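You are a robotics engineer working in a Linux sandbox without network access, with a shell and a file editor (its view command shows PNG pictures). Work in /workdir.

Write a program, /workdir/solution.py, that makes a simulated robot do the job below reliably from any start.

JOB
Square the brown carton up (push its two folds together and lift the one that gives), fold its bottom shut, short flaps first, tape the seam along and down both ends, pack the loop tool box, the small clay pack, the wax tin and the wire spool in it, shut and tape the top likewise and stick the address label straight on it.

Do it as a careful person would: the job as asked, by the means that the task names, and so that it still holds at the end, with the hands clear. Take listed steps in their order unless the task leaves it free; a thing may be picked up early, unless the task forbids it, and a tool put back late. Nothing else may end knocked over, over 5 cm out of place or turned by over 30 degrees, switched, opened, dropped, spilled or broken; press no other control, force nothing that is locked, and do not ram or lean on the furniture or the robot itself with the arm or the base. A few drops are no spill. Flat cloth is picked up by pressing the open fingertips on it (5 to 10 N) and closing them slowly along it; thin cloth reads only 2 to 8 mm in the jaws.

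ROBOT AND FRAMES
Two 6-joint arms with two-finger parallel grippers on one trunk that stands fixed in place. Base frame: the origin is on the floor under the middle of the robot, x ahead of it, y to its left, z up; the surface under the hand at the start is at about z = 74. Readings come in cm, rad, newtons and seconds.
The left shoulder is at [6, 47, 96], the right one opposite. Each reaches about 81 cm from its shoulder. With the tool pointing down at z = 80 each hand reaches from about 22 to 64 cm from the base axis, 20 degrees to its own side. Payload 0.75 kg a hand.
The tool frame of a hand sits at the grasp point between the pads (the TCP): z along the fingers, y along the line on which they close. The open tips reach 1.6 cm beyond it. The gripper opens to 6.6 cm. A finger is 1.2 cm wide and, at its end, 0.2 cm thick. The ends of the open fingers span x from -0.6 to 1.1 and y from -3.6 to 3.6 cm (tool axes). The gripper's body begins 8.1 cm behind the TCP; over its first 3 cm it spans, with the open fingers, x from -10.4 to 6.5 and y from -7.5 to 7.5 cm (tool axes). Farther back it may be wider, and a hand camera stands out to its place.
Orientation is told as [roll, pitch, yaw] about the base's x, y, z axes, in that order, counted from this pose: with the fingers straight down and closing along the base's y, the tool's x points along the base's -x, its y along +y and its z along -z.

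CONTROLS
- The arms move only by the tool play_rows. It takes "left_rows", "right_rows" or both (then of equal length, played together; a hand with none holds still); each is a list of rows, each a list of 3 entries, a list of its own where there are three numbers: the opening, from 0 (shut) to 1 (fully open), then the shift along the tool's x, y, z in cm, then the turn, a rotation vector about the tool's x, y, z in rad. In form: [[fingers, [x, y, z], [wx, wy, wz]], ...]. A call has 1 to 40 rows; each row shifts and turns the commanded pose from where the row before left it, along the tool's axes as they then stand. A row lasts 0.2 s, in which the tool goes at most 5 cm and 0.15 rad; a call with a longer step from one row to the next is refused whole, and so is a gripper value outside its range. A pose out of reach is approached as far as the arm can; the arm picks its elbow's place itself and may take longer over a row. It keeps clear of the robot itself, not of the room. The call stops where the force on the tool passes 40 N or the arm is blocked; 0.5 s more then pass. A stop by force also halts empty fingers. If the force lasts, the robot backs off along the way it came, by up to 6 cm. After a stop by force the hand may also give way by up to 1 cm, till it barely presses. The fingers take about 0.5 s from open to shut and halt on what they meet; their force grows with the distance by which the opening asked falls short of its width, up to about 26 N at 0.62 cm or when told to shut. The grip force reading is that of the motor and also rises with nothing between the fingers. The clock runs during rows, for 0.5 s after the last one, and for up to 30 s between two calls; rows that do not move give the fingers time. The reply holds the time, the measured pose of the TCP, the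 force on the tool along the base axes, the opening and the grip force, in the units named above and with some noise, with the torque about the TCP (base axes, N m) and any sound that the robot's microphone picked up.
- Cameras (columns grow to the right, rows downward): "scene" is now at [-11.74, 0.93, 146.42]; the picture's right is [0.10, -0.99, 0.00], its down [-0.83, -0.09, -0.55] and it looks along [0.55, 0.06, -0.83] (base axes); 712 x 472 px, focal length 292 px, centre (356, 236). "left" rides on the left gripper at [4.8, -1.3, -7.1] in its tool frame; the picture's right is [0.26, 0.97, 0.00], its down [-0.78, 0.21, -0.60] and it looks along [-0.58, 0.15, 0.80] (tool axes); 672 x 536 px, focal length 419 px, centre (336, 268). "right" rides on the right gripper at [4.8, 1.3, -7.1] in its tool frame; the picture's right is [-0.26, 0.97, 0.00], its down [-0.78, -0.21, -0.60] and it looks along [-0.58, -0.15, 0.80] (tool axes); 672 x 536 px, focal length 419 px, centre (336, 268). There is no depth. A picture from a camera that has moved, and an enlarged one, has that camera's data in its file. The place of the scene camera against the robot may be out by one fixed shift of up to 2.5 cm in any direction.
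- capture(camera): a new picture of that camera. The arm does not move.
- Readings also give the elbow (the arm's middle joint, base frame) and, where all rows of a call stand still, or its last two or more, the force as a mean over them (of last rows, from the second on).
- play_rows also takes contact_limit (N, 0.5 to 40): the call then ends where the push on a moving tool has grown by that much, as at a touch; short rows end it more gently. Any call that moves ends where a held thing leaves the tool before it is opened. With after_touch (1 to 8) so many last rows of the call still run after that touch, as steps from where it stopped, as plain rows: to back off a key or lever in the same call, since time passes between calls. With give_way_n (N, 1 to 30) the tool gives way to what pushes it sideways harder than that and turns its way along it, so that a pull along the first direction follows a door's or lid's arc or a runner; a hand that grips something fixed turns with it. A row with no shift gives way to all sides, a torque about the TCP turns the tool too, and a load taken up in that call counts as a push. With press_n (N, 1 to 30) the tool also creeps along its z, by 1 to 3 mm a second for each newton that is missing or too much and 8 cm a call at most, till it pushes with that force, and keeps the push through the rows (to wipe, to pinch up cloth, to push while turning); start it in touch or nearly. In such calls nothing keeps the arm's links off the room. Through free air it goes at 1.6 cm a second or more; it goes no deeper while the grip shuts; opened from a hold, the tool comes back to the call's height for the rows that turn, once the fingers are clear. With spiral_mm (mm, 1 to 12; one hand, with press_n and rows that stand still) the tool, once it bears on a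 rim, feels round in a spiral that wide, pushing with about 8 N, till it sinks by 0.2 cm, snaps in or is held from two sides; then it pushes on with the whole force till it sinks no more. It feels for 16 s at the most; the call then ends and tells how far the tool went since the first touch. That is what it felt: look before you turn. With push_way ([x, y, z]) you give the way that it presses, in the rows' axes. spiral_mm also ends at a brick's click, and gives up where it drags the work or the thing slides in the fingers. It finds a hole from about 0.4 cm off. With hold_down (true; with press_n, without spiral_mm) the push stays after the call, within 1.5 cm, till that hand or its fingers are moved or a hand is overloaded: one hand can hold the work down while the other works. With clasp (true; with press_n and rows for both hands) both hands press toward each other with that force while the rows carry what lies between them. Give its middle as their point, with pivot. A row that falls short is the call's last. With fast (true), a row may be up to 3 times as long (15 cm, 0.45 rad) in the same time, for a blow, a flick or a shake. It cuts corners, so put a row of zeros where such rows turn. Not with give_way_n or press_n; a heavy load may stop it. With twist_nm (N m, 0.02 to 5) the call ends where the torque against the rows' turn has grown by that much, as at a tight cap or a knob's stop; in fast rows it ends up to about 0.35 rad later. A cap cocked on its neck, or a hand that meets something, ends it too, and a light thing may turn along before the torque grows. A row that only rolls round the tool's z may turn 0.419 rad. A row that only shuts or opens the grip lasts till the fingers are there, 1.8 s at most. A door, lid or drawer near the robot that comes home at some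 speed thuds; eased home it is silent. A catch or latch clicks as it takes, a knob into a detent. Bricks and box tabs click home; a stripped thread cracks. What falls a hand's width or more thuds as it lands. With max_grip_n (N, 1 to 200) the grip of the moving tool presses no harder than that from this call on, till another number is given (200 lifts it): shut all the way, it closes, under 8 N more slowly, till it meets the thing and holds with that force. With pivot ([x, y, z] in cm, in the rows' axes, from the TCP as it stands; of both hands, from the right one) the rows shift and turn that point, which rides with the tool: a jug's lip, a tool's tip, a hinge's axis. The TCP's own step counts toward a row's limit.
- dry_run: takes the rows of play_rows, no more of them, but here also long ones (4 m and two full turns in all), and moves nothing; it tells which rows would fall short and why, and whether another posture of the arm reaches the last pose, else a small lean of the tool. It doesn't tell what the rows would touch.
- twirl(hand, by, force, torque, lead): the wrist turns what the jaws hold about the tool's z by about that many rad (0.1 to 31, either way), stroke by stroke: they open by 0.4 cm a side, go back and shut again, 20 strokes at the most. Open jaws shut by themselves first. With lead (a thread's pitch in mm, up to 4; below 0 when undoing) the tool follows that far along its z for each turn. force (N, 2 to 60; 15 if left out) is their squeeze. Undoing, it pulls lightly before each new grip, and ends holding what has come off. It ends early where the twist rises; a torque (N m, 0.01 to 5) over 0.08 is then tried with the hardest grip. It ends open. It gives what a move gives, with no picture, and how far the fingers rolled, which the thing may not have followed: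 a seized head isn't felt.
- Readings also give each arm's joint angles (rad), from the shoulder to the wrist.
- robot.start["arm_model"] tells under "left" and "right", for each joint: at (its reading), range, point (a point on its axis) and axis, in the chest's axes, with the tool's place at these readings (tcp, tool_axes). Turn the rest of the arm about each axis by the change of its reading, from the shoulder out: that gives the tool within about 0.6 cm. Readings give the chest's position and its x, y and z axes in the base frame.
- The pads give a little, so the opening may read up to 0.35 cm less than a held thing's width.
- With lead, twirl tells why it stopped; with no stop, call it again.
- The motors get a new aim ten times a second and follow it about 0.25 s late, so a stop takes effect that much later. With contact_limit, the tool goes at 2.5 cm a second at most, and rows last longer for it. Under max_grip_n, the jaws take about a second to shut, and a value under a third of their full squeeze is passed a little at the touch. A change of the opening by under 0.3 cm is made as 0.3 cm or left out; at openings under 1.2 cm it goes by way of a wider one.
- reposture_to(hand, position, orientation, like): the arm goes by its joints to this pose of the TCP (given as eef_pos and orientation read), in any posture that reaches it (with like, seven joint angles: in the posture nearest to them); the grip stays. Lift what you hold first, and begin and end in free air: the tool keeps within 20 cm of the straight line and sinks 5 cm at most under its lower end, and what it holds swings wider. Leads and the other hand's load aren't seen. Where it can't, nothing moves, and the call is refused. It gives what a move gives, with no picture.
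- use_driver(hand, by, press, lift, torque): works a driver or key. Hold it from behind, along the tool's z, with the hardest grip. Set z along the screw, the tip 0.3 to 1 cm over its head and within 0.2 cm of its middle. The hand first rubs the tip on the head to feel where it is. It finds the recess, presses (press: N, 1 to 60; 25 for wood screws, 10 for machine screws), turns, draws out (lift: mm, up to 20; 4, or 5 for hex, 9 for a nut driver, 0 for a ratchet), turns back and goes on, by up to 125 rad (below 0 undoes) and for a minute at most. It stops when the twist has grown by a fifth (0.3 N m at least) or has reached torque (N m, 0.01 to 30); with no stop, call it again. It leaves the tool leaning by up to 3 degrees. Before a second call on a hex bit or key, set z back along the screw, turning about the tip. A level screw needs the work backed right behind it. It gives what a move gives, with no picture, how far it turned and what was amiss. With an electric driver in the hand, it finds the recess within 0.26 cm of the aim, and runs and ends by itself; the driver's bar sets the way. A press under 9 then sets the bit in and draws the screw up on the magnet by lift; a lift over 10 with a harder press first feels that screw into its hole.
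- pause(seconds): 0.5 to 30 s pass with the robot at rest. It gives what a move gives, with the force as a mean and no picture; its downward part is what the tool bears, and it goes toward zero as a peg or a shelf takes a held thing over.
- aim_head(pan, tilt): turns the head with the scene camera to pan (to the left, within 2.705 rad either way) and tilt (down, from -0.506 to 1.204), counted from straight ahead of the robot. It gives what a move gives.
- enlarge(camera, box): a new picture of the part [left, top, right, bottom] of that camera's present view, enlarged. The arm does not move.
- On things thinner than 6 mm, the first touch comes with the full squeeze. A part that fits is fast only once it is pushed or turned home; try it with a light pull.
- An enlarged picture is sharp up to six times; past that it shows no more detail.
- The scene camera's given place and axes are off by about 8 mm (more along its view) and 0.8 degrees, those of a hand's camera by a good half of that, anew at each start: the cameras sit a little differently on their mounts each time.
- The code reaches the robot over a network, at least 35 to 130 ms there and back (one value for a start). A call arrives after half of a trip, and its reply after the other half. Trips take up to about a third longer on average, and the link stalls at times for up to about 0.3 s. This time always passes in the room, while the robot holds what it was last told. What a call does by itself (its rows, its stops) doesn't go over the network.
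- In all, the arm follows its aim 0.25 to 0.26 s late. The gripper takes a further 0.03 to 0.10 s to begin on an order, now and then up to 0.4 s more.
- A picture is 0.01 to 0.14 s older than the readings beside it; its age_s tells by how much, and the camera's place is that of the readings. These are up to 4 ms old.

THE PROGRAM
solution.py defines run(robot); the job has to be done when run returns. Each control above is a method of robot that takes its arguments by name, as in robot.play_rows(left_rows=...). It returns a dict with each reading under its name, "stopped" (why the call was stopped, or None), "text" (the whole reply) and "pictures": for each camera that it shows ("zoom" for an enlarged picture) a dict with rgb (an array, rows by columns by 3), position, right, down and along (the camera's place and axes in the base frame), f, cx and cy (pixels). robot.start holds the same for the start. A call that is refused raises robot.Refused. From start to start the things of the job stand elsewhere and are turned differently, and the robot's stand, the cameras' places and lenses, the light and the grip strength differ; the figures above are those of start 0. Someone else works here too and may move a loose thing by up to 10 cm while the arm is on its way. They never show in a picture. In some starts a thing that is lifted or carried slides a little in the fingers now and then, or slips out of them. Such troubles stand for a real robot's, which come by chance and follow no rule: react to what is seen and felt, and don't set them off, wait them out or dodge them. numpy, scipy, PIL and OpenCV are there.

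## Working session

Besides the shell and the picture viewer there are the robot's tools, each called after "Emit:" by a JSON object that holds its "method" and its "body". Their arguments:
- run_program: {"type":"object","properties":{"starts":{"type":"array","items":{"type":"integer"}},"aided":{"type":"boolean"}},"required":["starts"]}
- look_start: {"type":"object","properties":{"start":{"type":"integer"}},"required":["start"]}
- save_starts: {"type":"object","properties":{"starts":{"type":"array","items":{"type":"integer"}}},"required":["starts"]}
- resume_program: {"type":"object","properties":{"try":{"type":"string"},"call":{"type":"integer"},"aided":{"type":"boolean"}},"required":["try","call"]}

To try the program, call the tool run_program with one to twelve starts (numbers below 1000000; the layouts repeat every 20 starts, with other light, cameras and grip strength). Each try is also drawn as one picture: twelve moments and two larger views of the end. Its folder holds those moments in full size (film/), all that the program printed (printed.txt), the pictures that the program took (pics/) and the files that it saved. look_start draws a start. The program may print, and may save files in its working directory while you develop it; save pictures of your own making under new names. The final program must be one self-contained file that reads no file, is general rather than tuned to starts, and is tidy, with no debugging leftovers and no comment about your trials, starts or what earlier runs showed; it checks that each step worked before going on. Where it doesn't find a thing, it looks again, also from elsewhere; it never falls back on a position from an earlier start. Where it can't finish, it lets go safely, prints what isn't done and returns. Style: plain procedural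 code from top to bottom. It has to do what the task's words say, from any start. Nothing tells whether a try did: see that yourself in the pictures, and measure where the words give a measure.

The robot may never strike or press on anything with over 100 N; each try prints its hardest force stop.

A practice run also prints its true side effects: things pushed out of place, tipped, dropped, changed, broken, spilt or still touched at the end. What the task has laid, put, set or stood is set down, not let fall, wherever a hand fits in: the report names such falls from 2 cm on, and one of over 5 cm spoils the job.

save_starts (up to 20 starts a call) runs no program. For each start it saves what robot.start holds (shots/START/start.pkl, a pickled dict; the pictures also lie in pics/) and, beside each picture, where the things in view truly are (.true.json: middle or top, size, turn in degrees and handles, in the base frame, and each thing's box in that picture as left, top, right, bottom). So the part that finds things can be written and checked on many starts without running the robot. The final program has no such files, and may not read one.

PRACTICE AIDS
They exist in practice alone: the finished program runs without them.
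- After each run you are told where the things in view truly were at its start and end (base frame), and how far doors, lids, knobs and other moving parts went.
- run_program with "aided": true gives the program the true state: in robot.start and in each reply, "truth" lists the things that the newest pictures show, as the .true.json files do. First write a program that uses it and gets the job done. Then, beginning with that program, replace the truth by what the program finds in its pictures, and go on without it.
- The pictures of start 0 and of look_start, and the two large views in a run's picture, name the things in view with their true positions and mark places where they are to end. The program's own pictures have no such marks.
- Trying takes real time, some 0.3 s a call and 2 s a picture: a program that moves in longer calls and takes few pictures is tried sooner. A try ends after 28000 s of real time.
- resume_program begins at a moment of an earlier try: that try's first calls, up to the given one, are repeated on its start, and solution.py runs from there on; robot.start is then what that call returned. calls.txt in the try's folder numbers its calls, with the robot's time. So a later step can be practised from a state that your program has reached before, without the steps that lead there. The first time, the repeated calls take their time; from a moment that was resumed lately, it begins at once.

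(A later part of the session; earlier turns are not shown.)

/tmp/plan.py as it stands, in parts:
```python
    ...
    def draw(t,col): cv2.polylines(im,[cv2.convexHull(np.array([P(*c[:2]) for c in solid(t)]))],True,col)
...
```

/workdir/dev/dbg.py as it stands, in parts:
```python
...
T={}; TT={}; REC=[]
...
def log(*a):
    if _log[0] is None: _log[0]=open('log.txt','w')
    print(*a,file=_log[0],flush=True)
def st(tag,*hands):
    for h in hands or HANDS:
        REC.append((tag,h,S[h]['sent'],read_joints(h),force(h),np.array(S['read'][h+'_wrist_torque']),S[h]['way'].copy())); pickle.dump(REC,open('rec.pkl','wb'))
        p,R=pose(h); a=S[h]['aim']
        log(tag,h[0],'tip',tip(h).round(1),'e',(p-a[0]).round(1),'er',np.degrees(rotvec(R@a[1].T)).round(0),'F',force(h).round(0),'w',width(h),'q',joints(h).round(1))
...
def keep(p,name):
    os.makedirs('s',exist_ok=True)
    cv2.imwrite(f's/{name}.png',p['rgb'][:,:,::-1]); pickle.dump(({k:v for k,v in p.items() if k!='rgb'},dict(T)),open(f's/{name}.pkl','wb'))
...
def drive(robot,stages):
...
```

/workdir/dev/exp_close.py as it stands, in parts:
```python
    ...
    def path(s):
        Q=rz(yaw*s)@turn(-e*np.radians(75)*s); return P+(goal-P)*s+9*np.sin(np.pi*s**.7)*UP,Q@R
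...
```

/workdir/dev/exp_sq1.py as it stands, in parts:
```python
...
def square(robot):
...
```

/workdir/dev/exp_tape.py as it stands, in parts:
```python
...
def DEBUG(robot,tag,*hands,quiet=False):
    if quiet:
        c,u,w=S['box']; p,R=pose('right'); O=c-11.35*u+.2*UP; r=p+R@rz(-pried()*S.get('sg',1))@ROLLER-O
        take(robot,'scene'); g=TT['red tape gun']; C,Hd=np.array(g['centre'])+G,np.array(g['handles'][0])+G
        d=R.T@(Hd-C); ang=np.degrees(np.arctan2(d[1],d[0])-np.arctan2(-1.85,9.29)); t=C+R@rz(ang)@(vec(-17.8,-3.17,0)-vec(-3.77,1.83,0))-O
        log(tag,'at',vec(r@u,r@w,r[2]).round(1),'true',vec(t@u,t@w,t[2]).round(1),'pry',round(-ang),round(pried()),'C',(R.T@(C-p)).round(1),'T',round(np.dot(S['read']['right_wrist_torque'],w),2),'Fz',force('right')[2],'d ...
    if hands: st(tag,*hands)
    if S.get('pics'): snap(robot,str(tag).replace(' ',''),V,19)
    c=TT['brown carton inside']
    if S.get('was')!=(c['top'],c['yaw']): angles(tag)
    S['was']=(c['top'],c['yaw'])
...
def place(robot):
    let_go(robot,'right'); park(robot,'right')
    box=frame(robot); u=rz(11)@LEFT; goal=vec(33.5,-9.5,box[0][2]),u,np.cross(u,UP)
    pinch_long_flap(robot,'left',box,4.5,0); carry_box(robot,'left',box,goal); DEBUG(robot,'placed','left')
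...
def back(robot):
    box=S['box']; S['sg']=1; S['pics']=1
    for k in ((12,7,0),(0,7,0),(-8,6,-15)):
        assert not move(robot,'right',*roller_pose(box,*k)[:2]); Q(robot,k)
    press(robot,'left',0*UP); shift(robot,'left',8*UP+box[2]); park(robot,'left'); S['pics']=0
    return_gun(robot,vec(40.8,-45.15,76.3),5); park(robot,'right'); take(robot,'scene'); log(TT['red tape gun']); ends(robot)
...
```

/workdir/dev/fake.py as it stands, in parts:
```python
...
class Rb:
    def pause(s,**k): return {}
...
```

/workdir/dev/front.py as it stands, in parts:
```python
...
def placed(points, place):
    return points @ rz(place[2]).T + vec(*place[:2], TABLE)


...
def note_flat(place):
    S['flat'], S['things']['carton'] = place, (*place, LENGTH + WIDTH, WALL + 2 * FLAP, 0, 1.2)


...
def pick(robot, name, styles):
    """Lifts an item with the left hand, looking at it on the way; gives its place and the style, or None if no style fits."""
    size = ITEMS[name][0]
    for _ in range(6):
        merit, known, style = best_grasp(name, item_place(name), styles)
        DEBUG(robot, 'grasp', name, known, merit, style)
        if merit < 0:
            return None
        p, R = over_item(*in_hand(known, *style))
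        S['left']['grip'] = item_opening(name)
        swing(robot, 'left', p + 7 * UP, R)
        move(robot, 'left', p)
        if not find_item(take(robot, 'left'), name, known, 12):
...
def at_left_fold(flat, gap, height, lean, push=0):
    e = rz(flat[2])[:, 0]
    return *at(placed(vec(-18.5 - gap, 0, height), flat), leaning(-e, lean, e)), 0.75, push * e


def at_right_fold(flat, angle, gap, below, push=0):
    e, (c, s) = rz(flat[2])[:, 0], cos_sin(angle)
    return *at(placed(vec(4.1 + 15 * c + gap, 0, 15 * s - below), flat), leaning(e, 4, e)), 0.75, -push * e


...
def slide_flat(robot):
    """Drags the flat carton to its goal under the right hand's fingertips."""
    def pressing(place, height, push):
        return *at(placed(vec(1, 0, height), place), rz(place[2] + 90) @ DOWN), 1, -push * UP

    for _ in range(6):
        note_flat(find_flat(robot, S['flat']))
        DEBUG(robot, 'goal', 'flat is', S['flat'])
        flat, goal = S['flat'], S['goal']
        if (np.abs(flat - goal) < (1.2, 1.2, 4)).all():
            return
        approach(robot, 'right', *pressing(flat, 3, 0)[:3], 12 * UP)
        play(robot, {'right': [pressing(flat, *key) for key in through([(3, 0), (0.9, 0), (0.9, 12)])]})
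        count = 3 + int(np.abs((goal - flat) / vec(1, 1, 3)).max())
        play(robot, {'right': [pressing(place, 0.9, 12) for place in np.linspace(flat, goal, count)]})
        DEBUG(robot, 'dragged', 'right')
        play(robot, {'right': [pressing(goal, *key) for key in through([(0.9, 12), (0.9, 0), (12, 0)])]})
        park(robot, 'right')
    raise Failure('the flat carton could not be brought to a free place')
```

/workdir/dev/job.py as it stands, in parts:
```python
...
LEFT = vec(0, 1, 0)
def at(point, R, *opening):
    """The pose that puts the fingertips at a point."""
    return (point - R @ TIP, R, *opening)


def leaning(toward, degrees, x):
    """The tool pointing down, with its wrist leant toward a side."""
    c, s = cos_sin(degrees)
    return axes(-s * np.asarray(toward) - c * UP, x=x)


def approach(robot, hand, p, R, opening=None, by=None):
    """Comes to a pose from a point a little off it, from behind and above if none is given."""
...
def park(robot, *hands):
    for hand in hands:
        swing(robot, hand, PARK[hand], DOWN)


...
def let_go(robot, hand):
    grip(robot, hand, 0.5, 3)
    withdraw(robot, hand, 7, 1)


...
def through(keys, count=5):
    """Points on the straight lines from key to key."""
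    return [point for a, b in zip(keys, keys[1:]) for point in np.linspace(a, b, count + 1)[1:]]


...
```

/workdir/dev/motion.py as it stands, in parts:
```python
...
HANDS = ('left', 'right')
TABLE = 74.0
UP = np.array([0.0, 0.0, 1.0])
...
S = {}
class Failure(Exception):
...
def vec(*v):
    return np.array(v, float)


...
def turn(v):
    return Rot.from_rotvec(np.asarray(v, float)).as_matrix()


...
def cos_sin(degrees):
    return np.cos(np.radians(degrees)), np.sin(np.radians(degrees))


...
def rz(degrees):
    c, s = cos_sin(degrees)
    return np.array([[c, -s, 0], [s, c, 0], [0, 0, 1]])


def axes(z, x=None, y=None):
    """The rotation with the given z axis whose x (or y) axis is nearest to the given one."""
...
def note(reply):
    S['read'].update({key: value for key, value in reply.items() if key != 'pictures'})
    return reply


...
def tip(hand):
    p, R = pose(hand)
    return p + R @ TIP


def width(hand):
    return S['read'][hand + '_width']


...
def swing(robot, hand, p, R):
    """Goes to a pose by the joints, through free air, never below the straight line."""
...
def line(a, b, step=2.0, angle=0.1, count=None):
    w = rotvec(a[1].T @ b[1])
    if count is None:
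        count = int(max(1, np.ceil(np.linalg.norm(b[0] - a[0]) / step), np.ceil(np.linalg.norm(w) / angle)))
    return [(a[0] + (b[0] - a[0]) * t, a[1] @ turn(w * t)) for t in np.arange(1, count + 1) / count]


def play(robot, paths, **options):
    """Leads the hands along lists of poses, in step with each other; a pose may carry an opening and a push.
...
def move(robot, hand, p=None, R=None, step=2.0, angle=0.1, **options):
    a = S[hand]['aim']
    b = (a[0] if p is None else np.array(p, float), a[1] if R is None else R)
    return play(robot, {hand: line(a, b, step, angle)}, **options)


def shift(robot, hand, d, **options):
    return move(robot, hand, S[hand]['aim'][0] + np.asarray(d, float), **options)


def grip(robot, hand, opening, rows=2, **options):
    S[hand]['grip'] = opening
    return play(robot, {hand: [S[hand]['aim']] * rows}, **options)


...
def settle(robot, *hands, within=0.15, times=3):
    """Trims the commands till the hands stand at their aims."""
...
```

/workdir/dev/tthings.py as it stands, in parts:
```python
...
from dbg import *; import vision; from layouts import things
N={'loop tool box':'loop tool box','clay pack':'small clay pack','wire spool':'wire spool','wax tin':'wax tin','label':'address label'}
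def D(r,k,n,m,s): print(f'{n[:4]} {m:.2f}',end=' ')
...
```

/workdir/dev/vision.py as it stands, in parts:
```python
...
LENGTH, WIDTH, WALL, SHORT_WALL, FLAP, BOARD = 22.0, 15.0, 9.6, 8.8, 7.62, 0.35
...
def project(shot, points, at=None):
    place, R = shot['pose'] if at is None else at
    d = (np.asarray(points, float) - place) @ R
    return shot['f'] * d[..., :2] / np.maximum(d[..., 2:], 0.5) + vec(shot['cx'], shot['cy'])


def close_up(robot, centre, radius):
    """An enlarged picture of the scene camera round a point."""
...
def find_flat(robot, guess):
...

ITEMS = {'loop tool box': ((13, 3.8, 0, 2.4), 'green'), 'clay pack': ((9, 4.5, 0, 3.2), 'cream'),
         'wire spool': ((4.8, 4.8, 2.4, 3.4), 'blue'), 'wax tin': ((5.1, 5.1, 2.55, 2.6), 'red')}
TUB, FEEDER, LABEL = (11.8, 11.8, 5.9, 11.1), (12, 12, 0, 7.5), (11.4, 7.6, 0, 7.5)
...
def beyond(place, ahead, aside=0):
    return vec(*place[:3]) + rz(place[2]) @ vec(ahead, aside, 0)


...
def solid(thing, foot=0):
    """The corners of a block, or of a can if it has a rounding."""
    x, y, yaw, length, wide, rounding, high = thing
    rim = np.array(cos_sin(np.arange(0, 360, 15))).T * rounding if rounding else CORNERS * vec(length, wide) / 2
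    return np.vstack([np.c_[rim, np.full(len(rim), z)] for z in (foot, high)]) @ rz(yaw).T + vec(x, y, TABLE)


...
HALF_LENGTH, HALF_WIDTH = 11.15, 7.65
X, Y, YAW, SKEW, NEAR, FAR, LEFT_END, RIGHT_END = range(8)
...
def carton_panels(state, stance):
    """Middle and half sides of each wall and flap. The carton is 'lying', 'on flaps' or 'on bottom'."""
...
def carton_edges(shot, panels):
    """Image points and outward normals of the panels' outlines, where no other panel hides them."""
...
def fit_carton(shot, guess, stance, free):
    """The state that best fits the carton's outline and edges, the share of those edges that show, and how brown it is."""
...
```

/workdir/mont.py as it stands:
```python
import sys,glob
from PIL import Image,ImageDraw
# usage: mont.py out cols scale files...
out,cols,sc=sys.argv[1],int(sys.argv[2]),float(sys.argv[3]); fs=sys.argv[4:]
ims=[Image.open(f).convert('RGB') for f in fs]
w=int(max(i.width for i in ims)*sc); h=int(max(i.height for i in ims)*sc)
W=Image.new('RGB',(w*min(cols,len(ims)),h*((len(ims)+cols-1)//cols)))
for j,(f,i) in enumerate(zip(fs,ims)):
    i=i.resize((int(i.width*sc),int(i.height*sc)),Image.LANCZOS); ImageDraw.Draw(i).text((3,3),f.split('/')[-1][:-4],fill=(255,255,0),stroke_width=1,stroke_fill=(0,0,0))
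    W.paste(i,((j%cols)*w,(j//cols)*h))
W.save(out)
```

```bash
cd /workdir && cat >> dev/front.py <<'E'


def look_at_carton(robot, *free, stance=None, **expected):
    """Finds the carton near where it was, with the named flaps at any angle; gives the middle of its upper hinges, along and across."""
    state = S['carton']
    stance = S['stance'] = stance or S['stance']
    for radius in (19, 30):
        shot = close_up(robot, vec(state[X], state[Y], TABLE + (15 if stance == 'on flaps' else 9)), radius + 2 * (stance == 'on flaps'))
        found, edges, brown = fit_carton(shot, state, stance, (X, Y, YAW, SKEW, *free))
        DEBUG(robot, 'carton', found, edges, brown, shot)
        if edges > 0.38 and brown > 0.4 and np.linalg.norm((found - state)[:2]) < radius - 13:
            S['carton'] = found
            return box_at(found)
        state = found
    raise Failure('the carton is not as it should be')


def box_at(place):
    u = rz(place[YAW]) @ LEFT
    return vec(place[X], place[Y], TABLE + WALL + (FLAP if S['stance'] == 'on flaps' else 0.2)), u, np.cross(u, UP)


def flattened():
    """Where the lying carton's middle would be if it were pressed flat."""
    x, y, yaw, skew = S['carton'][:4]
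    return beyond((x, y, yaw - 90), 7.5 + HALF_WIDTH * cos_sin(skew)[1])


def push_open(robot, flat, start, squeeze):
    """Pushes the folds together and lifts the right one, from an angle till the walls are past upright; tells whether it opened."""
    def both(keys, count):
        keys = through(keys, count)
        return play(robot, {'left': [at_left_fold(flat, gap + (lean - 20) / 45, height + (lean - 20) / 70, lean, push)
                                     for _, gap, _, height, lean, push in keys],
                            'right': [at_right_fold(flat, angle, gap, below, push) for angle, gap, below, _, _, push in keys]})

    approach(robot, 'left', *at_left_fold(flat, 1.4, 1.2, 20)[:3], 13 * UP)
    approach(robot, 'right', *at_right_fold(flat, start, 1.4, -1.2)[:3], 13 * UP)
    force = squeeze if start < 10 else 5
    both([(start, 1.4, -1.2, 1.2, 20, 0), (start, 1.4, 0.2, -0.05, 20, 0), (start, 0, 0.2, -0.05, 20, 0), (start + 2, 0, 0.6, -0.05, 20, force)], 5)
    DEBUG(robot, 'squeezed', *HANDS)
    both([(start + 2, 0, 0.6, -0.05, 20, force), (start + 10, 0, 0.6, -0.05, 20, force), (max(35, start + 15), 0, 0.6, -0.05, 20, 10)], 8)
    DEBUG(robot, 'lifted', *HANDS)
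    angle = max(35, start + 15)
    if np.linalg.norm(tip('right') - tip('left')) > np.linalg.norm(at_right_fold(flat, angle, 0, 0.6)[0] - at_left_fold(flat, 0, 0, 4)[0]) + 1.2:
        both([(angle, 0, 0.6, -0.05, 20, 10), (start, 0, 0.2, -0.05, 20, 8), (start, 1.5, 0, 0, 20, 0), (start, 1.5, -14, 14, 20, 0)], 6)
        return False
    both([(angle, 0, 0.6, -0.05, 20, 10), (angle + 20, 0, 1.3, -0.05, 38, 5), (angle + 40, 0, 1.5, -0.05, 38, 3), (100, 0, 1.5, -0.05, 38, 3)], 8)
    DEBUG(robot, 'upright', *HANDS)
    return True


def overbend(robot, flat):
    """With the right fingers on the upper right fold, leans the walls far over to the left and eases them back."""
    e = rz(flat[2])[:, 0]
    R = leaning(-e, 22, e)

    def on_fold(angle, gap, below):
        c, s = cos_sin(angle)
        return placed(vec(3.5 + 15 * c + gap, 0, 15 * s + 0.6 - below), flat) - R @ vec(-0.4, 0, 0.3), R, 0.75, np.zeros(3)

    play(robot, {'right': line(S['right']['aim'], on_fold(103, 0, 1)[:2], 0.5, 0.06)})
    S['left']['push'] = np.zeros(3)
    shift(robot, 'left', 7 * UP - 5 * e)
    shift(robot, 'left', 14 * UP - 8 * e)
    play(robot, {'right': [on_fold(*key) for key in through([(103, 0, 1), (135, 0, 0.6), (130, 0.3, 0), (100, 0.3, 0), (68, 0.3, 0)], 7)]})
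    DEBUG(robot, 'back', 'right')
    shift(robot, 'right', 3 * e + 12 * UP)


def work_creases(robot):
    """Presses the top wall over to the left as far as it goes, so that the carton comes to rest square."""
    flat, start = flattened(), 90 + S['carton'][SKEW]
    e = rz(flat[2])[:, 0]

    def on_top(angle, below):
        c, s = cos_sin(angle)
        return *at(placed(vec(0.5 + 15 * c, 0, 15 * s + 0.45 - below), flat), leaning(e, 8, e)), 0.75

    approach(robot, 'right', *on_top(start, -1.2), 6 * UP)
    play(robot, {'right': [on_top(*key) for key in through([(start, -1.2), (start, 0.3), (100, 0.3), (130, 0), (144, 0)], 8)]})
    DEBUG(robot, 'pressed', 'right')
    note(robot.pause(seconds=3))
    play(robot, {'right': [on_top(*key) for key in through([(144, 0), (120, -0.1), (92, -0.1), (92, -7)], 7)]})


def square_up(robot):
    slide_flat(robot)
    start = 0
    for squeeze in (20, 24, 17, 27, 22, 24):
        flat = S['flat'] if start == 0 else flattened()
        if start > 55:
            work_creases(robot)
        elif push_open(robot, flat, start, squeeze):
            overbend(robot, flat)
        park(robot, *HANDS)
        shot = close_up(robot, vec(*flat[:2], TABLE + 6), 27)
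        guesses = [(*beyond(flat, -7.5 - HALF_WIDTH * cos_sin(skew)[1]) + vec(0, 0, 90), skew, 0, 0, 0, 0) for skew in (-80, -55, -15)]
        S['carton'] = max((fit_carton(shot, vec(*guess), 'lying', range(4)) for guess in guesses), key=lambda fit: fit[1] + fit[2])[0]
        start = 90 + S['carton'][SKEW]
        DEBUG(robot, 'carton', S['carton'], 0, 0, shot)
        if start > 83:
            return
        if start < 10:
            start = 0
            slide_flat(robot)
    raise Failure('the carton did not square up')


def pinches(hand):
    DEBUG(None, 'width', hand)
    return 0.1 < width(hand) < 0.75


def stand_up(robot):
    """Takes the lying carton by its upper near flap and stands it on its other end."""
    for _ in range(3):
        look_at_carton(robot, stance='lying')
        e, n = rz(S['carton'][YAW] - 90)[:, :2].T
        hinge = carton_panels(S['carton'], 'lying')[3, 0] - WALL / 2 * n
        lean = turn(-np.radians(15) * e)
        start, R = hinge - 5.6 * lean @ n + 1.5 * e, lean @ axes(rz(10) @ n, x=e)
        station = S['station'] + vec(3, -2.5, 4)
        goal, yaw = placed(vec(7.5, -1.5, 25), station), station[YAW] - S['carton'][YAW]
        S['right']['grip'] = 0.9
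        swing(robot, 'right', start - 7 * R[:, 2] + 8 * UP, R)
        move(robot, 'right', start - 7 * R[:, 2])
        move(robot, 'right', start, step=1)
        settle(robot, 'right')
        grip(robot, 'right', 0, 4)
        if pinches('right'):
            play(robot, {'right': [(start + (goal - start) * t + 9 * np.sin(np.pi * t ** 0.7) * UP, rz(yaw * t) @ turn(-np.radians(75) * t * e) @ R)
                                   for t in np.linspace(0, 1, 25)[1:]]})
            shift(robot, 'right', -2.2 * UP, step=0.5)
        stood = pinches('right')
        let_go(robot, 'right')
        park(robot, 'right')
        if stood:
            S['carton'] = vec(*station, -5, 0, 0, 0, 0)
            look_at_carton(robot, NEAR, FAR, stance='on flaps')
            return
    raise Failure('the carton could not be stood up')
E
cat > dev/hooks.py <<'E'
from dbg import *
import vision,job,front
from front import *
N={'loop tool box':'loop tool box','clay pack':'small clay pack','wire spool':'wire spool','wax tin':'wax tin','label':'address label','gun':'red tape gun'}
CNT=[0]; RB=[None]
def save(shot,tag,draw):
    CNT[0]+=1; keep({k:v for k,v in shot.items() if k!='colours'},f'{RB[0].n:04d}_{tag}'.replace(' ','')); im=shot['rgb'][:,:,::-1].copy(); draw(im)
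    os.makedirs('o',exist_ok=True); cv2.imwrite(f'o/{RB[0].n:04d}_{tag}.jpg'.replace(' ',''),im)
def DEBUG(robot,tag,*a,**k):
    if tag=='item':
        name,q,shot=a; base=name.replace(' there',''); t=S['things'].get('handle' if base=='gun' else base); tr=T.get(N[base])
        log(f'[{RB[0].n}]',name,f'{q:.2f}',t and vec(*t[:3]).round(1),tr and t and ('err',(vec(*t[:2])-tr['centre'][:2]).round(1),round((t[2]-tr['yaw']+45)%90-45)))
        if 'tool' in shot or q<.6: save(shot,name,lambda im:t and cv2.polylines(im,[cv2.convexHull(project(shot,solid(t,7.5*(base=='label'))).astype(np.int32))],True,(255,255,0)))
    elif tag=='carton':
        s,e,b,shot=a; d={''.join(w[0] for w in n[13:].replace(' flap','').split()):round(t['now']) for n,t in T.items() if 'now' in t and 'carton' in n}
        log(f'[{RB[0].n}] carton',s.round(1),f'{e:.2f} {b:.2f}',' '.join(f'{k}{v}' for k,v in d.items() if k[1]!='w' or k=='lw'))
        save(shot,'carton',lambda im:[cv2.circle(im,(int(u),int(v)),1,(255,255,0),-1) for u,v in carton_edges(shot,carton_panels(s,S.get('stance','lying')))[0]])
    elif tag in('grasp','goal','note'): log(f'[{RB[0].n}]',tag,*[np.round(x,1) if not isinstance(x,str) else x for x in a])
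    elif tag=='width': log('width',width(a[0]))
    elif k.get('quiet'): pass
    else: st(f'[{RB[0].n}] {tag}',*a) if a else None
vision.DEBUG=job.DEBUG=front.DEBUG=DEBUG
def staged(*fs):
    def wrap(f):
        def g(robot): RB[0]=robot; f(robot)
        g.__name__=f.__name__; return g
    return [wrap(f) for f in fs]
E
cat > solution.py <<'E'
import sys; sys.path.insert(0,'/workdir/dev')
from hooks import *
def run(robot): drive(robot,staged(survey,plan_room,clear_room,square_up,stand_up))
E
cat > see.sh <<'E'
#!/bin/bash
# see.sh [run glob] [cols] [scale] [pic glob] : log + montage
d=$(ls -d /workdir/runs/${1:-*} | sort -V | tail -1); echo $d; cat $d/log.txt | sed 's/  */ /g; s/np.float64//g; s/array//g; s/ q \[.*//' | cut -c1-${CUT:-170} | tail -${TAIL:-70}
[ -n "$2" ] && rm -f /workdir/v/a.png && python3 /workdir/mont.py /workdir/v/a.png $2 ${3:-0.5} $d/o/${4:-*}.jpg
exit 0
E
python3 -c "
import sys; sys.path.insert(0,'.'); import solution"
```

```text
(no output)
```

Emit:
{"method": "run_program", "body": {"starts": [10], "aided": true}}

```text
start 10: the program ran to its end; ended at 350 s after 168 calls; force stops 0; side effects: none; picture: runs/093_start10/film.png
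truly, at the start (base frame, cm): loop tool box middle [42.5, 21.7, 75.2], turned -135.0 degrees; brown carton inside top [43.7, -3.4, 81.8], turned -142.0 degrees; small clay pack middle [34.4, 9.8, 75.6], turned -152.0 degrees; wax tin middle [29.3, 34.7, 75.3], turned 20.0 degrees; wire spool middle [39.2, 32.2, 75.7], turned -14.0 degrees; address label middle [56.8, 20.9, 81.5], turned -91.0 degrees; lid middle [41.0, 47.5, 84.6], turned -90.0 degrees; shellac tub middle [41.0, 47.5, 79.4], turned -90.0 degrees; brown carton back bottom flap middle [29.2, -9.2, 75.1], turned to 0.0 degrees (shut 90.0, open 0.0); brown carton front bottom flap middle [41.0, 0.0, 74.2], turned to 0.0 degrees (shut 90.0, open 0.0); brown carton back wall middle [34.5, -16.0, 75.1], turned to 178.0 degrees (shut 90.0, open 0.0); brown carton left bottom flap middle [44.0, 1.9, 74.8], turned to 0.0 degrees (shut 90.0, open 0.0); label feeder middle [59.4, 20.9, 77.7], turned -91.0 degrees; brown carton left wall middle [49.1, -4.6, 74.8], turned to 2.0 degrees (shut 90.0, open 0.0); brown carton back top flap middle [39.8, -22.8, 75.1], turned to 0.0 degrees (shut 90.0, open 0.0); brown carton front top flap middle [51.7, -13.6, 74.2], turned to 0.0 degrees (shut 90.0, open 0.0)
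truly, at the end (base frame, cm): brown carton middle [39.4, -6.6, 74.2], turned -96.0 degrees; loop tool box middle [44.3, 20.4, 75.2], turned 99.0 degrees; brown carton inside top [35.2, -6.2, 81.8], turned -96.0 degrees; small clay pack middle [50.4, 33.7, 75.6], turned 179.0 degrees; wax tin middle [29.3, 34.7, 75.3], turned 20.0 degrees; wire spool middle [39.2, 32.2, 75.7], turned -14.0 degrees; address label middle [56.8, 20.9, 81.5], turned -91.0 degrees; lid middle [41.0, 47.5, 84.6], turned -90.0 degrees; lid middle [41.0, -67.0, 84.6], turned -90.0 degrees; shellac tub middle [41.0, 47.5, 79.4], turned -90.0 degrees; clay slip tub middle [41.0, -67.0, 79.4], turned -90.0 degrees; red tape gun middle [43.4, -43.3, 76.9], turned 5.0 degrees
truly, parts that move: brown carton back bottom flap turns from 90 (shut) to 0 (open) degrees: 0 at the start, 0 to 0 on the way, 0 at the end; brown carton front bottom flap turns from 90 (shut) to 0 (open) degrees: 0 at the start, 0 to 0 on the way, 0 at the end; brown carton back wall turns from 90 (shut) to 0 (open) degrees: 178 at the start, 178 to 178 on the way, 178 at the end; brown carton left bottom flap turns from 90 (shut) to 0 (open) degrees: 0 at the start, 0 to 0 on the way, 0 at the end; brown carton left wall turns from 90 (shut) to 0 (open) degrees: 2 at the start, 2 to 2 on the way, 2 at the end; brown carton back top flap turns from 90 (shut) to 0 (open) degrees: 0 at the start, 0 to 0 on the way, 0 at the end; brown carton front top flap turns from 90 (shut) to 0 (open) degrees: 0 at the start, 0 to 0 on the way, 0 at the end; brown carton left top flap turns from 90 (shut) to 0 (open) degrees: 0 at the start, 0 to 0 on the way, 0 at the end
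EXC ^
  File "/workdir/dev/front.py", line 375, in square_up
    slide_flat(robot)
    ~~~~~~~~~~^^^^^^^
  File "/workdir/dev/front.py", line 287, in slide_flat
    raise Failure('the flat carton could not be brought to a free place')
motion.Failure: the flat carton could not be brought to a free place
```

```bash
cd /workdir && TAIL=90 ./see.sh '*' 4 0.55
```

```text
/workdir/runs/093_start10
[68] gun 0.69 [ 34.7 -45.6 5. ] ('err', ([-8.7, -2.3]), 0)
[69] label 0.92 [56.2 21.4 -0.8] ('err', ([-0.5, 0.5]), 0)
[70] loop tool box 0.90 [42.1 22. 44.8] ('err', ([-0.4, 0.3]), 0)
[70] clay pack 0.93 [34. 10. 28.5] ('err', ([-0.4, 0.2]), 0)
[70] wire spool 0.93 [ 38.6 32.6 -80. ] ('err', ([-0.6, 0.4]), 24)
[70] wax tin 0.78 [ 28.6 35. -80. ] ('err', ([-0.7, 0.3]), -10)
== done survey call 70 t 143.8
[70] goal flat [ 40.1 -11.3 -141.5] [ 37.5 -14. -85. ] 4.7
== done plan_room call 70 t 143.8
[70] grasp loop tool box [ 42.1 22. 224.8] 1.9 [16 0 0]
[73] loop tool box 0.80 [42.3 22.2 45.1] ('err', ([-0.2, 0.5]), 0)
[78] loop tool box there 0.76 [42.3 22.2 45.1] ('err', ([-0.2, 0.5]), 0)
width 3.67
[81] goal loop tool box [ 44. 20. 100.]
width 3.67
[90] loop tool box 0.83 [ 43.9 20.8 -80.8] ('err', ([-0.4, 0.4]), 0)
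[90] clay pack 0.93 [33.9 10. 29.2] ('err', ([-0.5, 0.2]), 1)
[90] wire spool 0.92 [ 38.6 32.6 -80. ] ('err', ([-0.6, 0.4]), 24)
[90] wax tin 0.78 [ 28.6 35. -80. ] ('err', ([-0.7, 0.3]), -10)
[90] grasp clay pack [ 33.9 10. 209.2] 1.9 [16 0 0]
[93] clay pack 0.84 [34.1 9.9 28.5] ('err', ([-0.3, 0.1]), 0)
[99] clay pack there 0.72 [34.1 9.9 28.5] ('err', ([-0.3, 0.1]), 0)
width 4.49
[103] goal clay pack [ 50. 34. 180.]
width 4.49
[114] loop tool box 0.83 [ 43.9 20.8 -80.8] ('err', ([-0.4, 0.4]), 0)
[114] clay pack 0.81 [49.8 34.3 0. ] ('err', ([-0.6, 0.6]), 1)
[114] wire spool 0.93 [ 38.6 32.6 -80. ] ('err', ([-0.6, 0.4]), 24)
[114] wax tin 0.77 [ 28.6 35. -80. ] ('err', ([-0.7, 0.3]), -10)
== done clear_room call 114 t 222.8
[115] goal flat is [ 40.1 -11.3 -141.4]
[122] dragged r tip [ 37.3 -14.6 75.1] e [-0.3 0.4 0.2] er [ 0. 0. -1.] F [2. 7. 7.] w 6.56
[125] goal flat is [ 38.6 -13.9 -100.7]
[132] dragged r tip [ 37.6 -14.8 75.1] e [0. 0.2 0.2] er [ 0. 0. -0.] F [3. 4. 7.] w 6.6
[135] goal flat is [ 38.3 -14.1 -97.5]
[142] dragged r tip [ 37.6 -14.8 75.1] e [-0. 0.2 0.2] er [ 0. 0. -1.] F [4. 4. 4.] w 6.58
[145] goal flat is [ 38.3 -14.2 -96.8]
[150] dragged r tip [ 37.7 -15. 75.1] e [ 0.1 -0. 0.2] er [-0. -0. -0.] F [ 2. 4. 12.] w 6.6
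[153] goal flat is [ 38.3 -14.1 -96. ]
[158] dragged r tip [ 37.6 -14.9 75.1] e [0. 0.1 0.2] er [ 0. -0. -1.] F [ 0. 1. 10.] w 6.6
[161] goal flat is [ 38.3 -14.1 -95.6]
[166] dragged r tip [ 37.6 -15. 75.1] e [0. 0. 0.2] er [ 0. 0. -1.] F [ 1. 1. 11.] w 6.6
Traceback (most recent call last):
 File "/workdir/dev/dbg.py", line 53, in drive
 s(robot)
 ~^^^^^^^
 File "/workdir/dev/hooks.py", line 25, in g
 def g(robot): RB[0]=robot; f(robot)
 ~^^^^^^^
 File "/workdir/dev/front.py", line 375, in square_up
 slide_flat(robot)
 ~~~~~~~~~~^^^^^^^
 File "/workdir/dev/front.py", line 287, in slide_flat
 raise Failure('the flat carton could not be brought to a free place')
motion.Failure: the flat carton could not be brought to a free place
```

View /workdir/v/a.png

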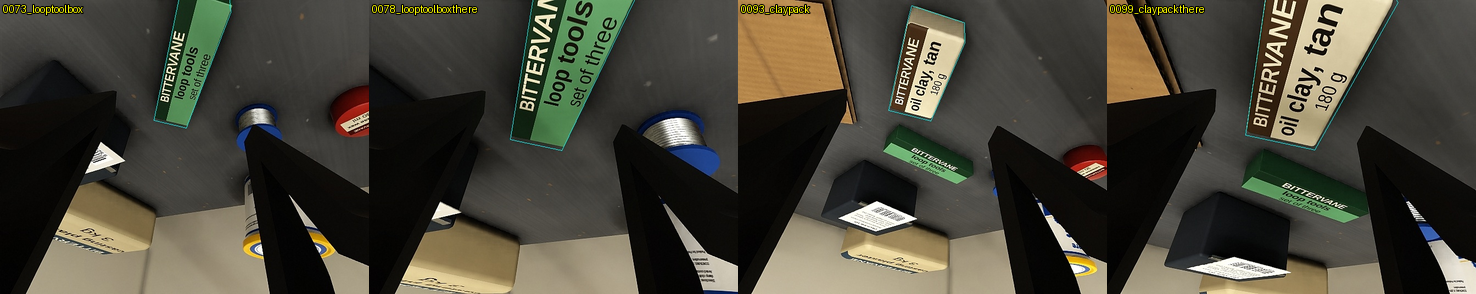

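```bash
cd /workdir && python3 - <<'E'
s=open('dev/front.py').read()
s=s.replace("""    for _ in range(6):
        note_flat(find_flat(robot, S['flat']))""","""    for attempt in range(6):
        note_flat(find_flat(robot, S['flat']))""").replace("""< (1.2, 1.2, 4)).all():""","""< vec(1, 1, 4) * (1 + attempt // 3)).all():""")
s=s.replace("""        count = 3 + int(np.abs((goal - flat) / vec(1, 1, 3)).max())
        play(robot, {'right': [pressing(place, 0.9, 12) for place in np.linspace(flat, goal, count)]})""","""        strokes = 1 + int(abs(goal[2] - flat[2]) / 20)
        play(robot, {'right': [pressing(flat + (goal - flat) * t - vec(3, 0, 0) * np.sin(np.pi * strokes * t) ** 2, 0.9, 12)
                               for t in np.linspace(0, 1, 10 + 10 * strokes)]})""")
s=s.replace('''under the right hand's fingertips."""''','''under the right hand's fingertips; it turns only while it slides."""''')
open('dev/front.py','w').write(s)
E
echo "093_start10 clear_room" > resume.txt
```

```text
(no output)
```

Emit:
{"method": "resume_program", "body": {"try": "093_start10", "call": 114, "aided": true}}

```text
start 10: the program ran to its end; ended at 429 s after 75 calls; force stops 0; side effects: none; picture: runs/094_start10/film.png
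truly, at the start (base frame, cm): loop tool box middle [42.5, 21.7, 75.2], turned -135.0 degrees; brown carton inside top [43.7, -3.4, 81.8], turned -142.0 degrees; small clay pack middle [34.4, 9.8, 75.6], turned -152.0 degrees; wax tin middle [29.3, 34.7, 75.3], turned 20.0 degrees; wire spool middle [39.2, 32.2, 75.7], turned -14.0 degrees; address label middle [56.8, 20.9, 81.5], turned -91.0 degrees; lid middle [41.0, 47.5, 84.6], turned -90.0 degrees; shellac tub middle [41.0, 47.5, 79.4], turned -90.0 degrees; brown carton back bottom flap middle [29.2, -9.2, 75.1], turned to 0.0 degrees (shut 90.0, open 0.0); brown carton front bottom flap middle [41.0, 0.0, 74.2], turned to 0.0 degrees (shut 90.0, open 0.0); brown carton back wall middle [34.5, -16.0, 75.1], turned to 178.0 degrees (shut 90.0, open 0.0); brown carton left bottom flap middle [44.0, 1.9, 74.8], turned to 0.0 degrees (shut 90.0, open 0.0); label feeder middle [59.4, 20.9, 77.7], turned -91.0 degrees; brown carton left wall middle [49.1, -4.6, 74.8], turned to 2.0 degrees (shut 90.0, open 0.0); brown carton back top flap middle [39.8, -22.8, 75.1], turned to 0.0 degrees (shut 90.0, open 0.0); brown carton front top flap middle [51.7, -13.6, 74.2], turned to 0.0 degrees (shut 90.0, open 0.0)
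truly, at the end (base frame, cm): brown carton middle [44.6, -3.8, 74.2], turned -95.0 degrees; loop tool box middle [44.3, 20.4, 75.2], turned 99.0 degrees; small clay pack middle [50.4, 33.7, 75.6], turned 179.0 degrees; wax tin middle [29.3, 34.7, 75.3], turned 20.0 degrees; wire spool middle [39.2, 32.2, 75.7], turned -14.0 degrees; address label middle [56.8, 20.9, 81.5], turned -91.0 degrees; lid middle [41.0, 47.5, 84.6], turned -90.0 degrees; lid middle [41.0, -67.0, 84.6], turned -90.0 degrees; shellac tub middle [41.0, 47.5, 79.4], turned -90.0 degrees; clay slip tub middle [41.0, -67.0, 79.4], turned -90.0 degrees; red tape gun middle [43.4, -43.3, 76.9], turned 5.0 degrees
truly, parts that move: brown carton back bottom flap turns from 90 (shut) to 0 (open) degrees: 0 at the start, 0 to 15.5 on the way, 3.4 at the end; brown carton front bottom flap turns from 90 (shut) to 0 (open) degrees: 0 at the start, 0 to 2.3 on the way, 1.2 at the end; brown carton back wall turns from 90 (shut) to 0 (open) degrees: 178 at the start, 45 to 178 on the way, 99.3 at the end; brown carton left bottom flap turns from 90 (shut) to 0 (open) degrees: 0 at the start, 0 to 0 on the way, -0 at the end; brown carton left wall turns from 90 (shut) to 0 (open) degrees: 2 at the start, 2 to 135 on the way, 80.7 at the end; brown carton back top flap turns from 90 (shut) to 0 (open) degrees: 0 at the start, 0 to 0 on the way, 0 at the end; brown carton front top flap turns from 90 (shut) to 0 (open) degrees: 0 at the start, 0 to 0.3 on the way, 0.3 at the end; brown carton left top flap turns from 90 (shut) to 0 (open) degrees: 0 at the start, 0 to 0 on the way, -0 at the end
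EXC ot)
    ~^^^^^^^
  File "/workdir/dev/hooks.py", line 25, in g
    def g(robot): RB[0]=robot; f(robot)
                               ~^^^^^^^
  File "/workdir/dev/front.py", line 430, in stand_up
    raise Failure('the carton could not be stood up')
motion.Failure: the carton could not be stood up
```

```bash
cd /workdir && TAIL=60 ./see.sh '*' 4 0.55
```

```text
/workdir/runs/094_start10
[115] goal flat is [ 40.1 -11.3 -141.4]
[120] dragged r tip [ 37. -14.6 75.1] e [-0.6 0.4 0.2] er [ 0. 1. -1.] F [-10. -3. 18.] w 6.6
[123] goal flat is [ 38.1 -13.8 -95.8]
[128] dragged r tip [ 37. -14.6 75.1] e [-0.6 0.4 0.2] er [-0. 0. -1.] F [-12. -4. 19.] w 6.6
[131] goal flat is [ 37.5 -13.9 -87.8]
[139] squeezed l tip [37. 4.8 74.1] e [0.2 0.2 0.2] er [ 0. -0. 0.] F [-2. 29. -1.] w 5.0
[139] squeezed r tip [ 38.3 -33.4 74. ] e [ 0.1 -0.5 0.1] er [-1. -0. 0.] F [ -2. -29. -1.] w 5.02
[140] lifted l tip [37.1 4.9 74.1] e [0.3 0.3 0.2] er [ 0. -0. 0.] F [ 1. 14. 8.] w 5.0
[140] lifted r tip [ 38.3 -30.7 82.2] e [ 0.2 -0.4 0.2] er [-1. -1. 0.] F [ -2. -14. 4.] w 5.02
[141] upright l tip [37.3 5.3 74.4] e [0.6 0.3 0.1] er [-0. 0. 1.] F [1. 8. 2.] w 4.96
[141] upright r tip [ 38.2 -15.8 88.1] e [ 0.6 -0.4 0.8] er [-1. -2. 0.] F [ -4. -11. 8.] w 5.0
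[145] back r tip [ 38.5 -24.7 87.6] e [ 0.6 -0.3 0. ] er [-1. -2. -1.] F [ 5. 5. -0.] w 5.0
[149] carton [ 38. -6.9 2.4 -16.7 0. 0. 0. 0. ] 0.00 0.00 
[153] pressed r tip [38.6 -0.3 85.3] e [0.8 0.2 2. ] er [ 1. -2. -0.] F [ -6. -12. 15.] w 5.03
[158] carton [37.7 -4.8 1.5 -0.2 0. 0. 0. 0. ] 0.00 0.00 
== done square_up call 158 t 351.8
[159] carton [37.7 -4.8 1.8 -0.2 0. 0. 0. 0. ] 0.64 1.00 
width 0.0
width 0.0
[170] carton [41.8 -4.4 1.8 -1.8 0. 0. 0. 0. ] 0.61 0.99 
width 0.0
width 0.0
[180] carton [42.8 -4.4 -1.2 -7.8 0. 0. 0. 0. ] 0.64 0.99 
width 0.0
width 0.0
Traceback (most recent call last):
 File "/workdir/dev/dbg.py", line 53, in drive
 s(robot)
 ~^^^^^^^
 File "/workdir/dev/hooks.py", line 25, in g
 def g(robot): RB[0]=robot; f(robot)
 ~^^^^^^^
 File "/workdir/dev/front.py", line 430, in stand_up
 raise Failure('the carton could not be stood up')
motion.Failure: the carton could not be stood up
```

View /workdir/v/a.png

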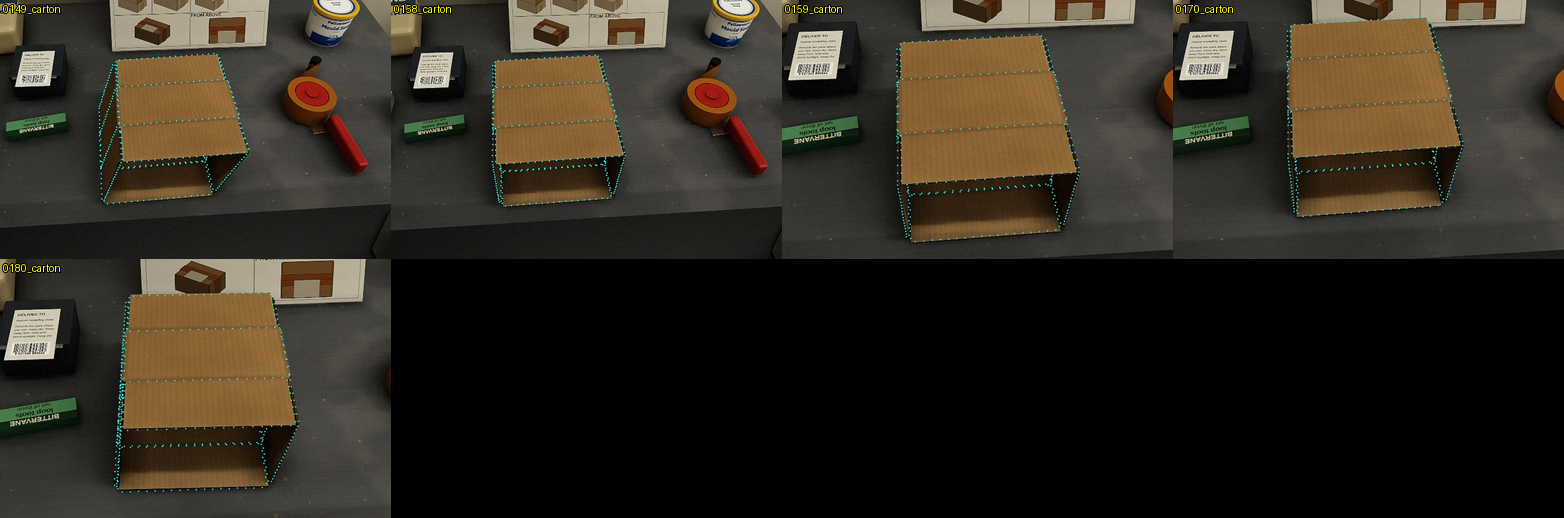

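```bash
cd /workdir && sed -n '158,172p' runs/094_start10/calls.txt | cut -c1-220; ls runs/094_start10/film | head -20; grep -n "def stand" -A16 runs/036_start6/solution.py | cut -c1-200
```

```text
158 351.8 s enlarge
159 353.0 s enlarge
160 360.9 s play_rows
161 362.5 s play_rows
162 364.4 s play_rows
163 365.4 s play_rows
164 366.3 s play_rows
165 367.3 s play_rows
166 369.1 s play_rows
167 370.4 s play_rows
168 371.8 s play_rows
169 379.4 s play_rows
170 379.4 s enlarge
171 386.9 s play_rows
172 388.5 s play_rows
00_0s.png
01_30s.png
02_47s.png
03_73s.png
04_92s.png
05_120s.png
06_150s.png
07_193s.png
08_228s.png
09_287s.png
10_338s.png
11_429s.png
28:def stand(robot):
29-    swing(robot,'left',PARK['left'],DOWN)
30-    t=TT['brown carton back bottom flap']; e=S['e']; n=S['n']
31-    B=turn(-e*np.radians(15))
32-    P=np.array(t['pivot'])+G-B@n*5.6+1.5*e
33-    R=B@axes(rz(10)@n,x=e)
34-    grip(robot,'right',.9)
35-    yaw=-75-np.degrees(np.arctan2(e[1],e[0])); goal=vec(37,-13,99)+rz(15)@vec(7.5,-1.5,0)
36-    def path(s):
37-        Q=rz(yaw*s)@turn(-e*np.radians(75)*s); return P+(goal-P)*s+9*np.sin(np.pi*s**.7)*UP,Q@R
38-    ok=ease('right',[path(s) for s in np.linspace(0,1,25)]); log(ok,[ik('right',*path(s)) for s in (0,.5,1)]); assert ok>0
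39-    swing(robot,'right',P-7*R[:,2]+8*UP,R); move(robot,'right',P-7*R[:,2])
40-    move(robot,'right',P,step=1); settle(robot,'right'); grip(robot,'right',0,4)
41-    play(robot,{'right':[path(s) for s in np.linspace(0,1,25)[1:]]})
42-    shift(robot,'right',-2.2*UP,step=.5); st('down','right')
43-    snap(robot,'down',V,24); angles('down'); log(frame())
44-def sweep(robot,hand,Hh,d,keys,R,tag):
```

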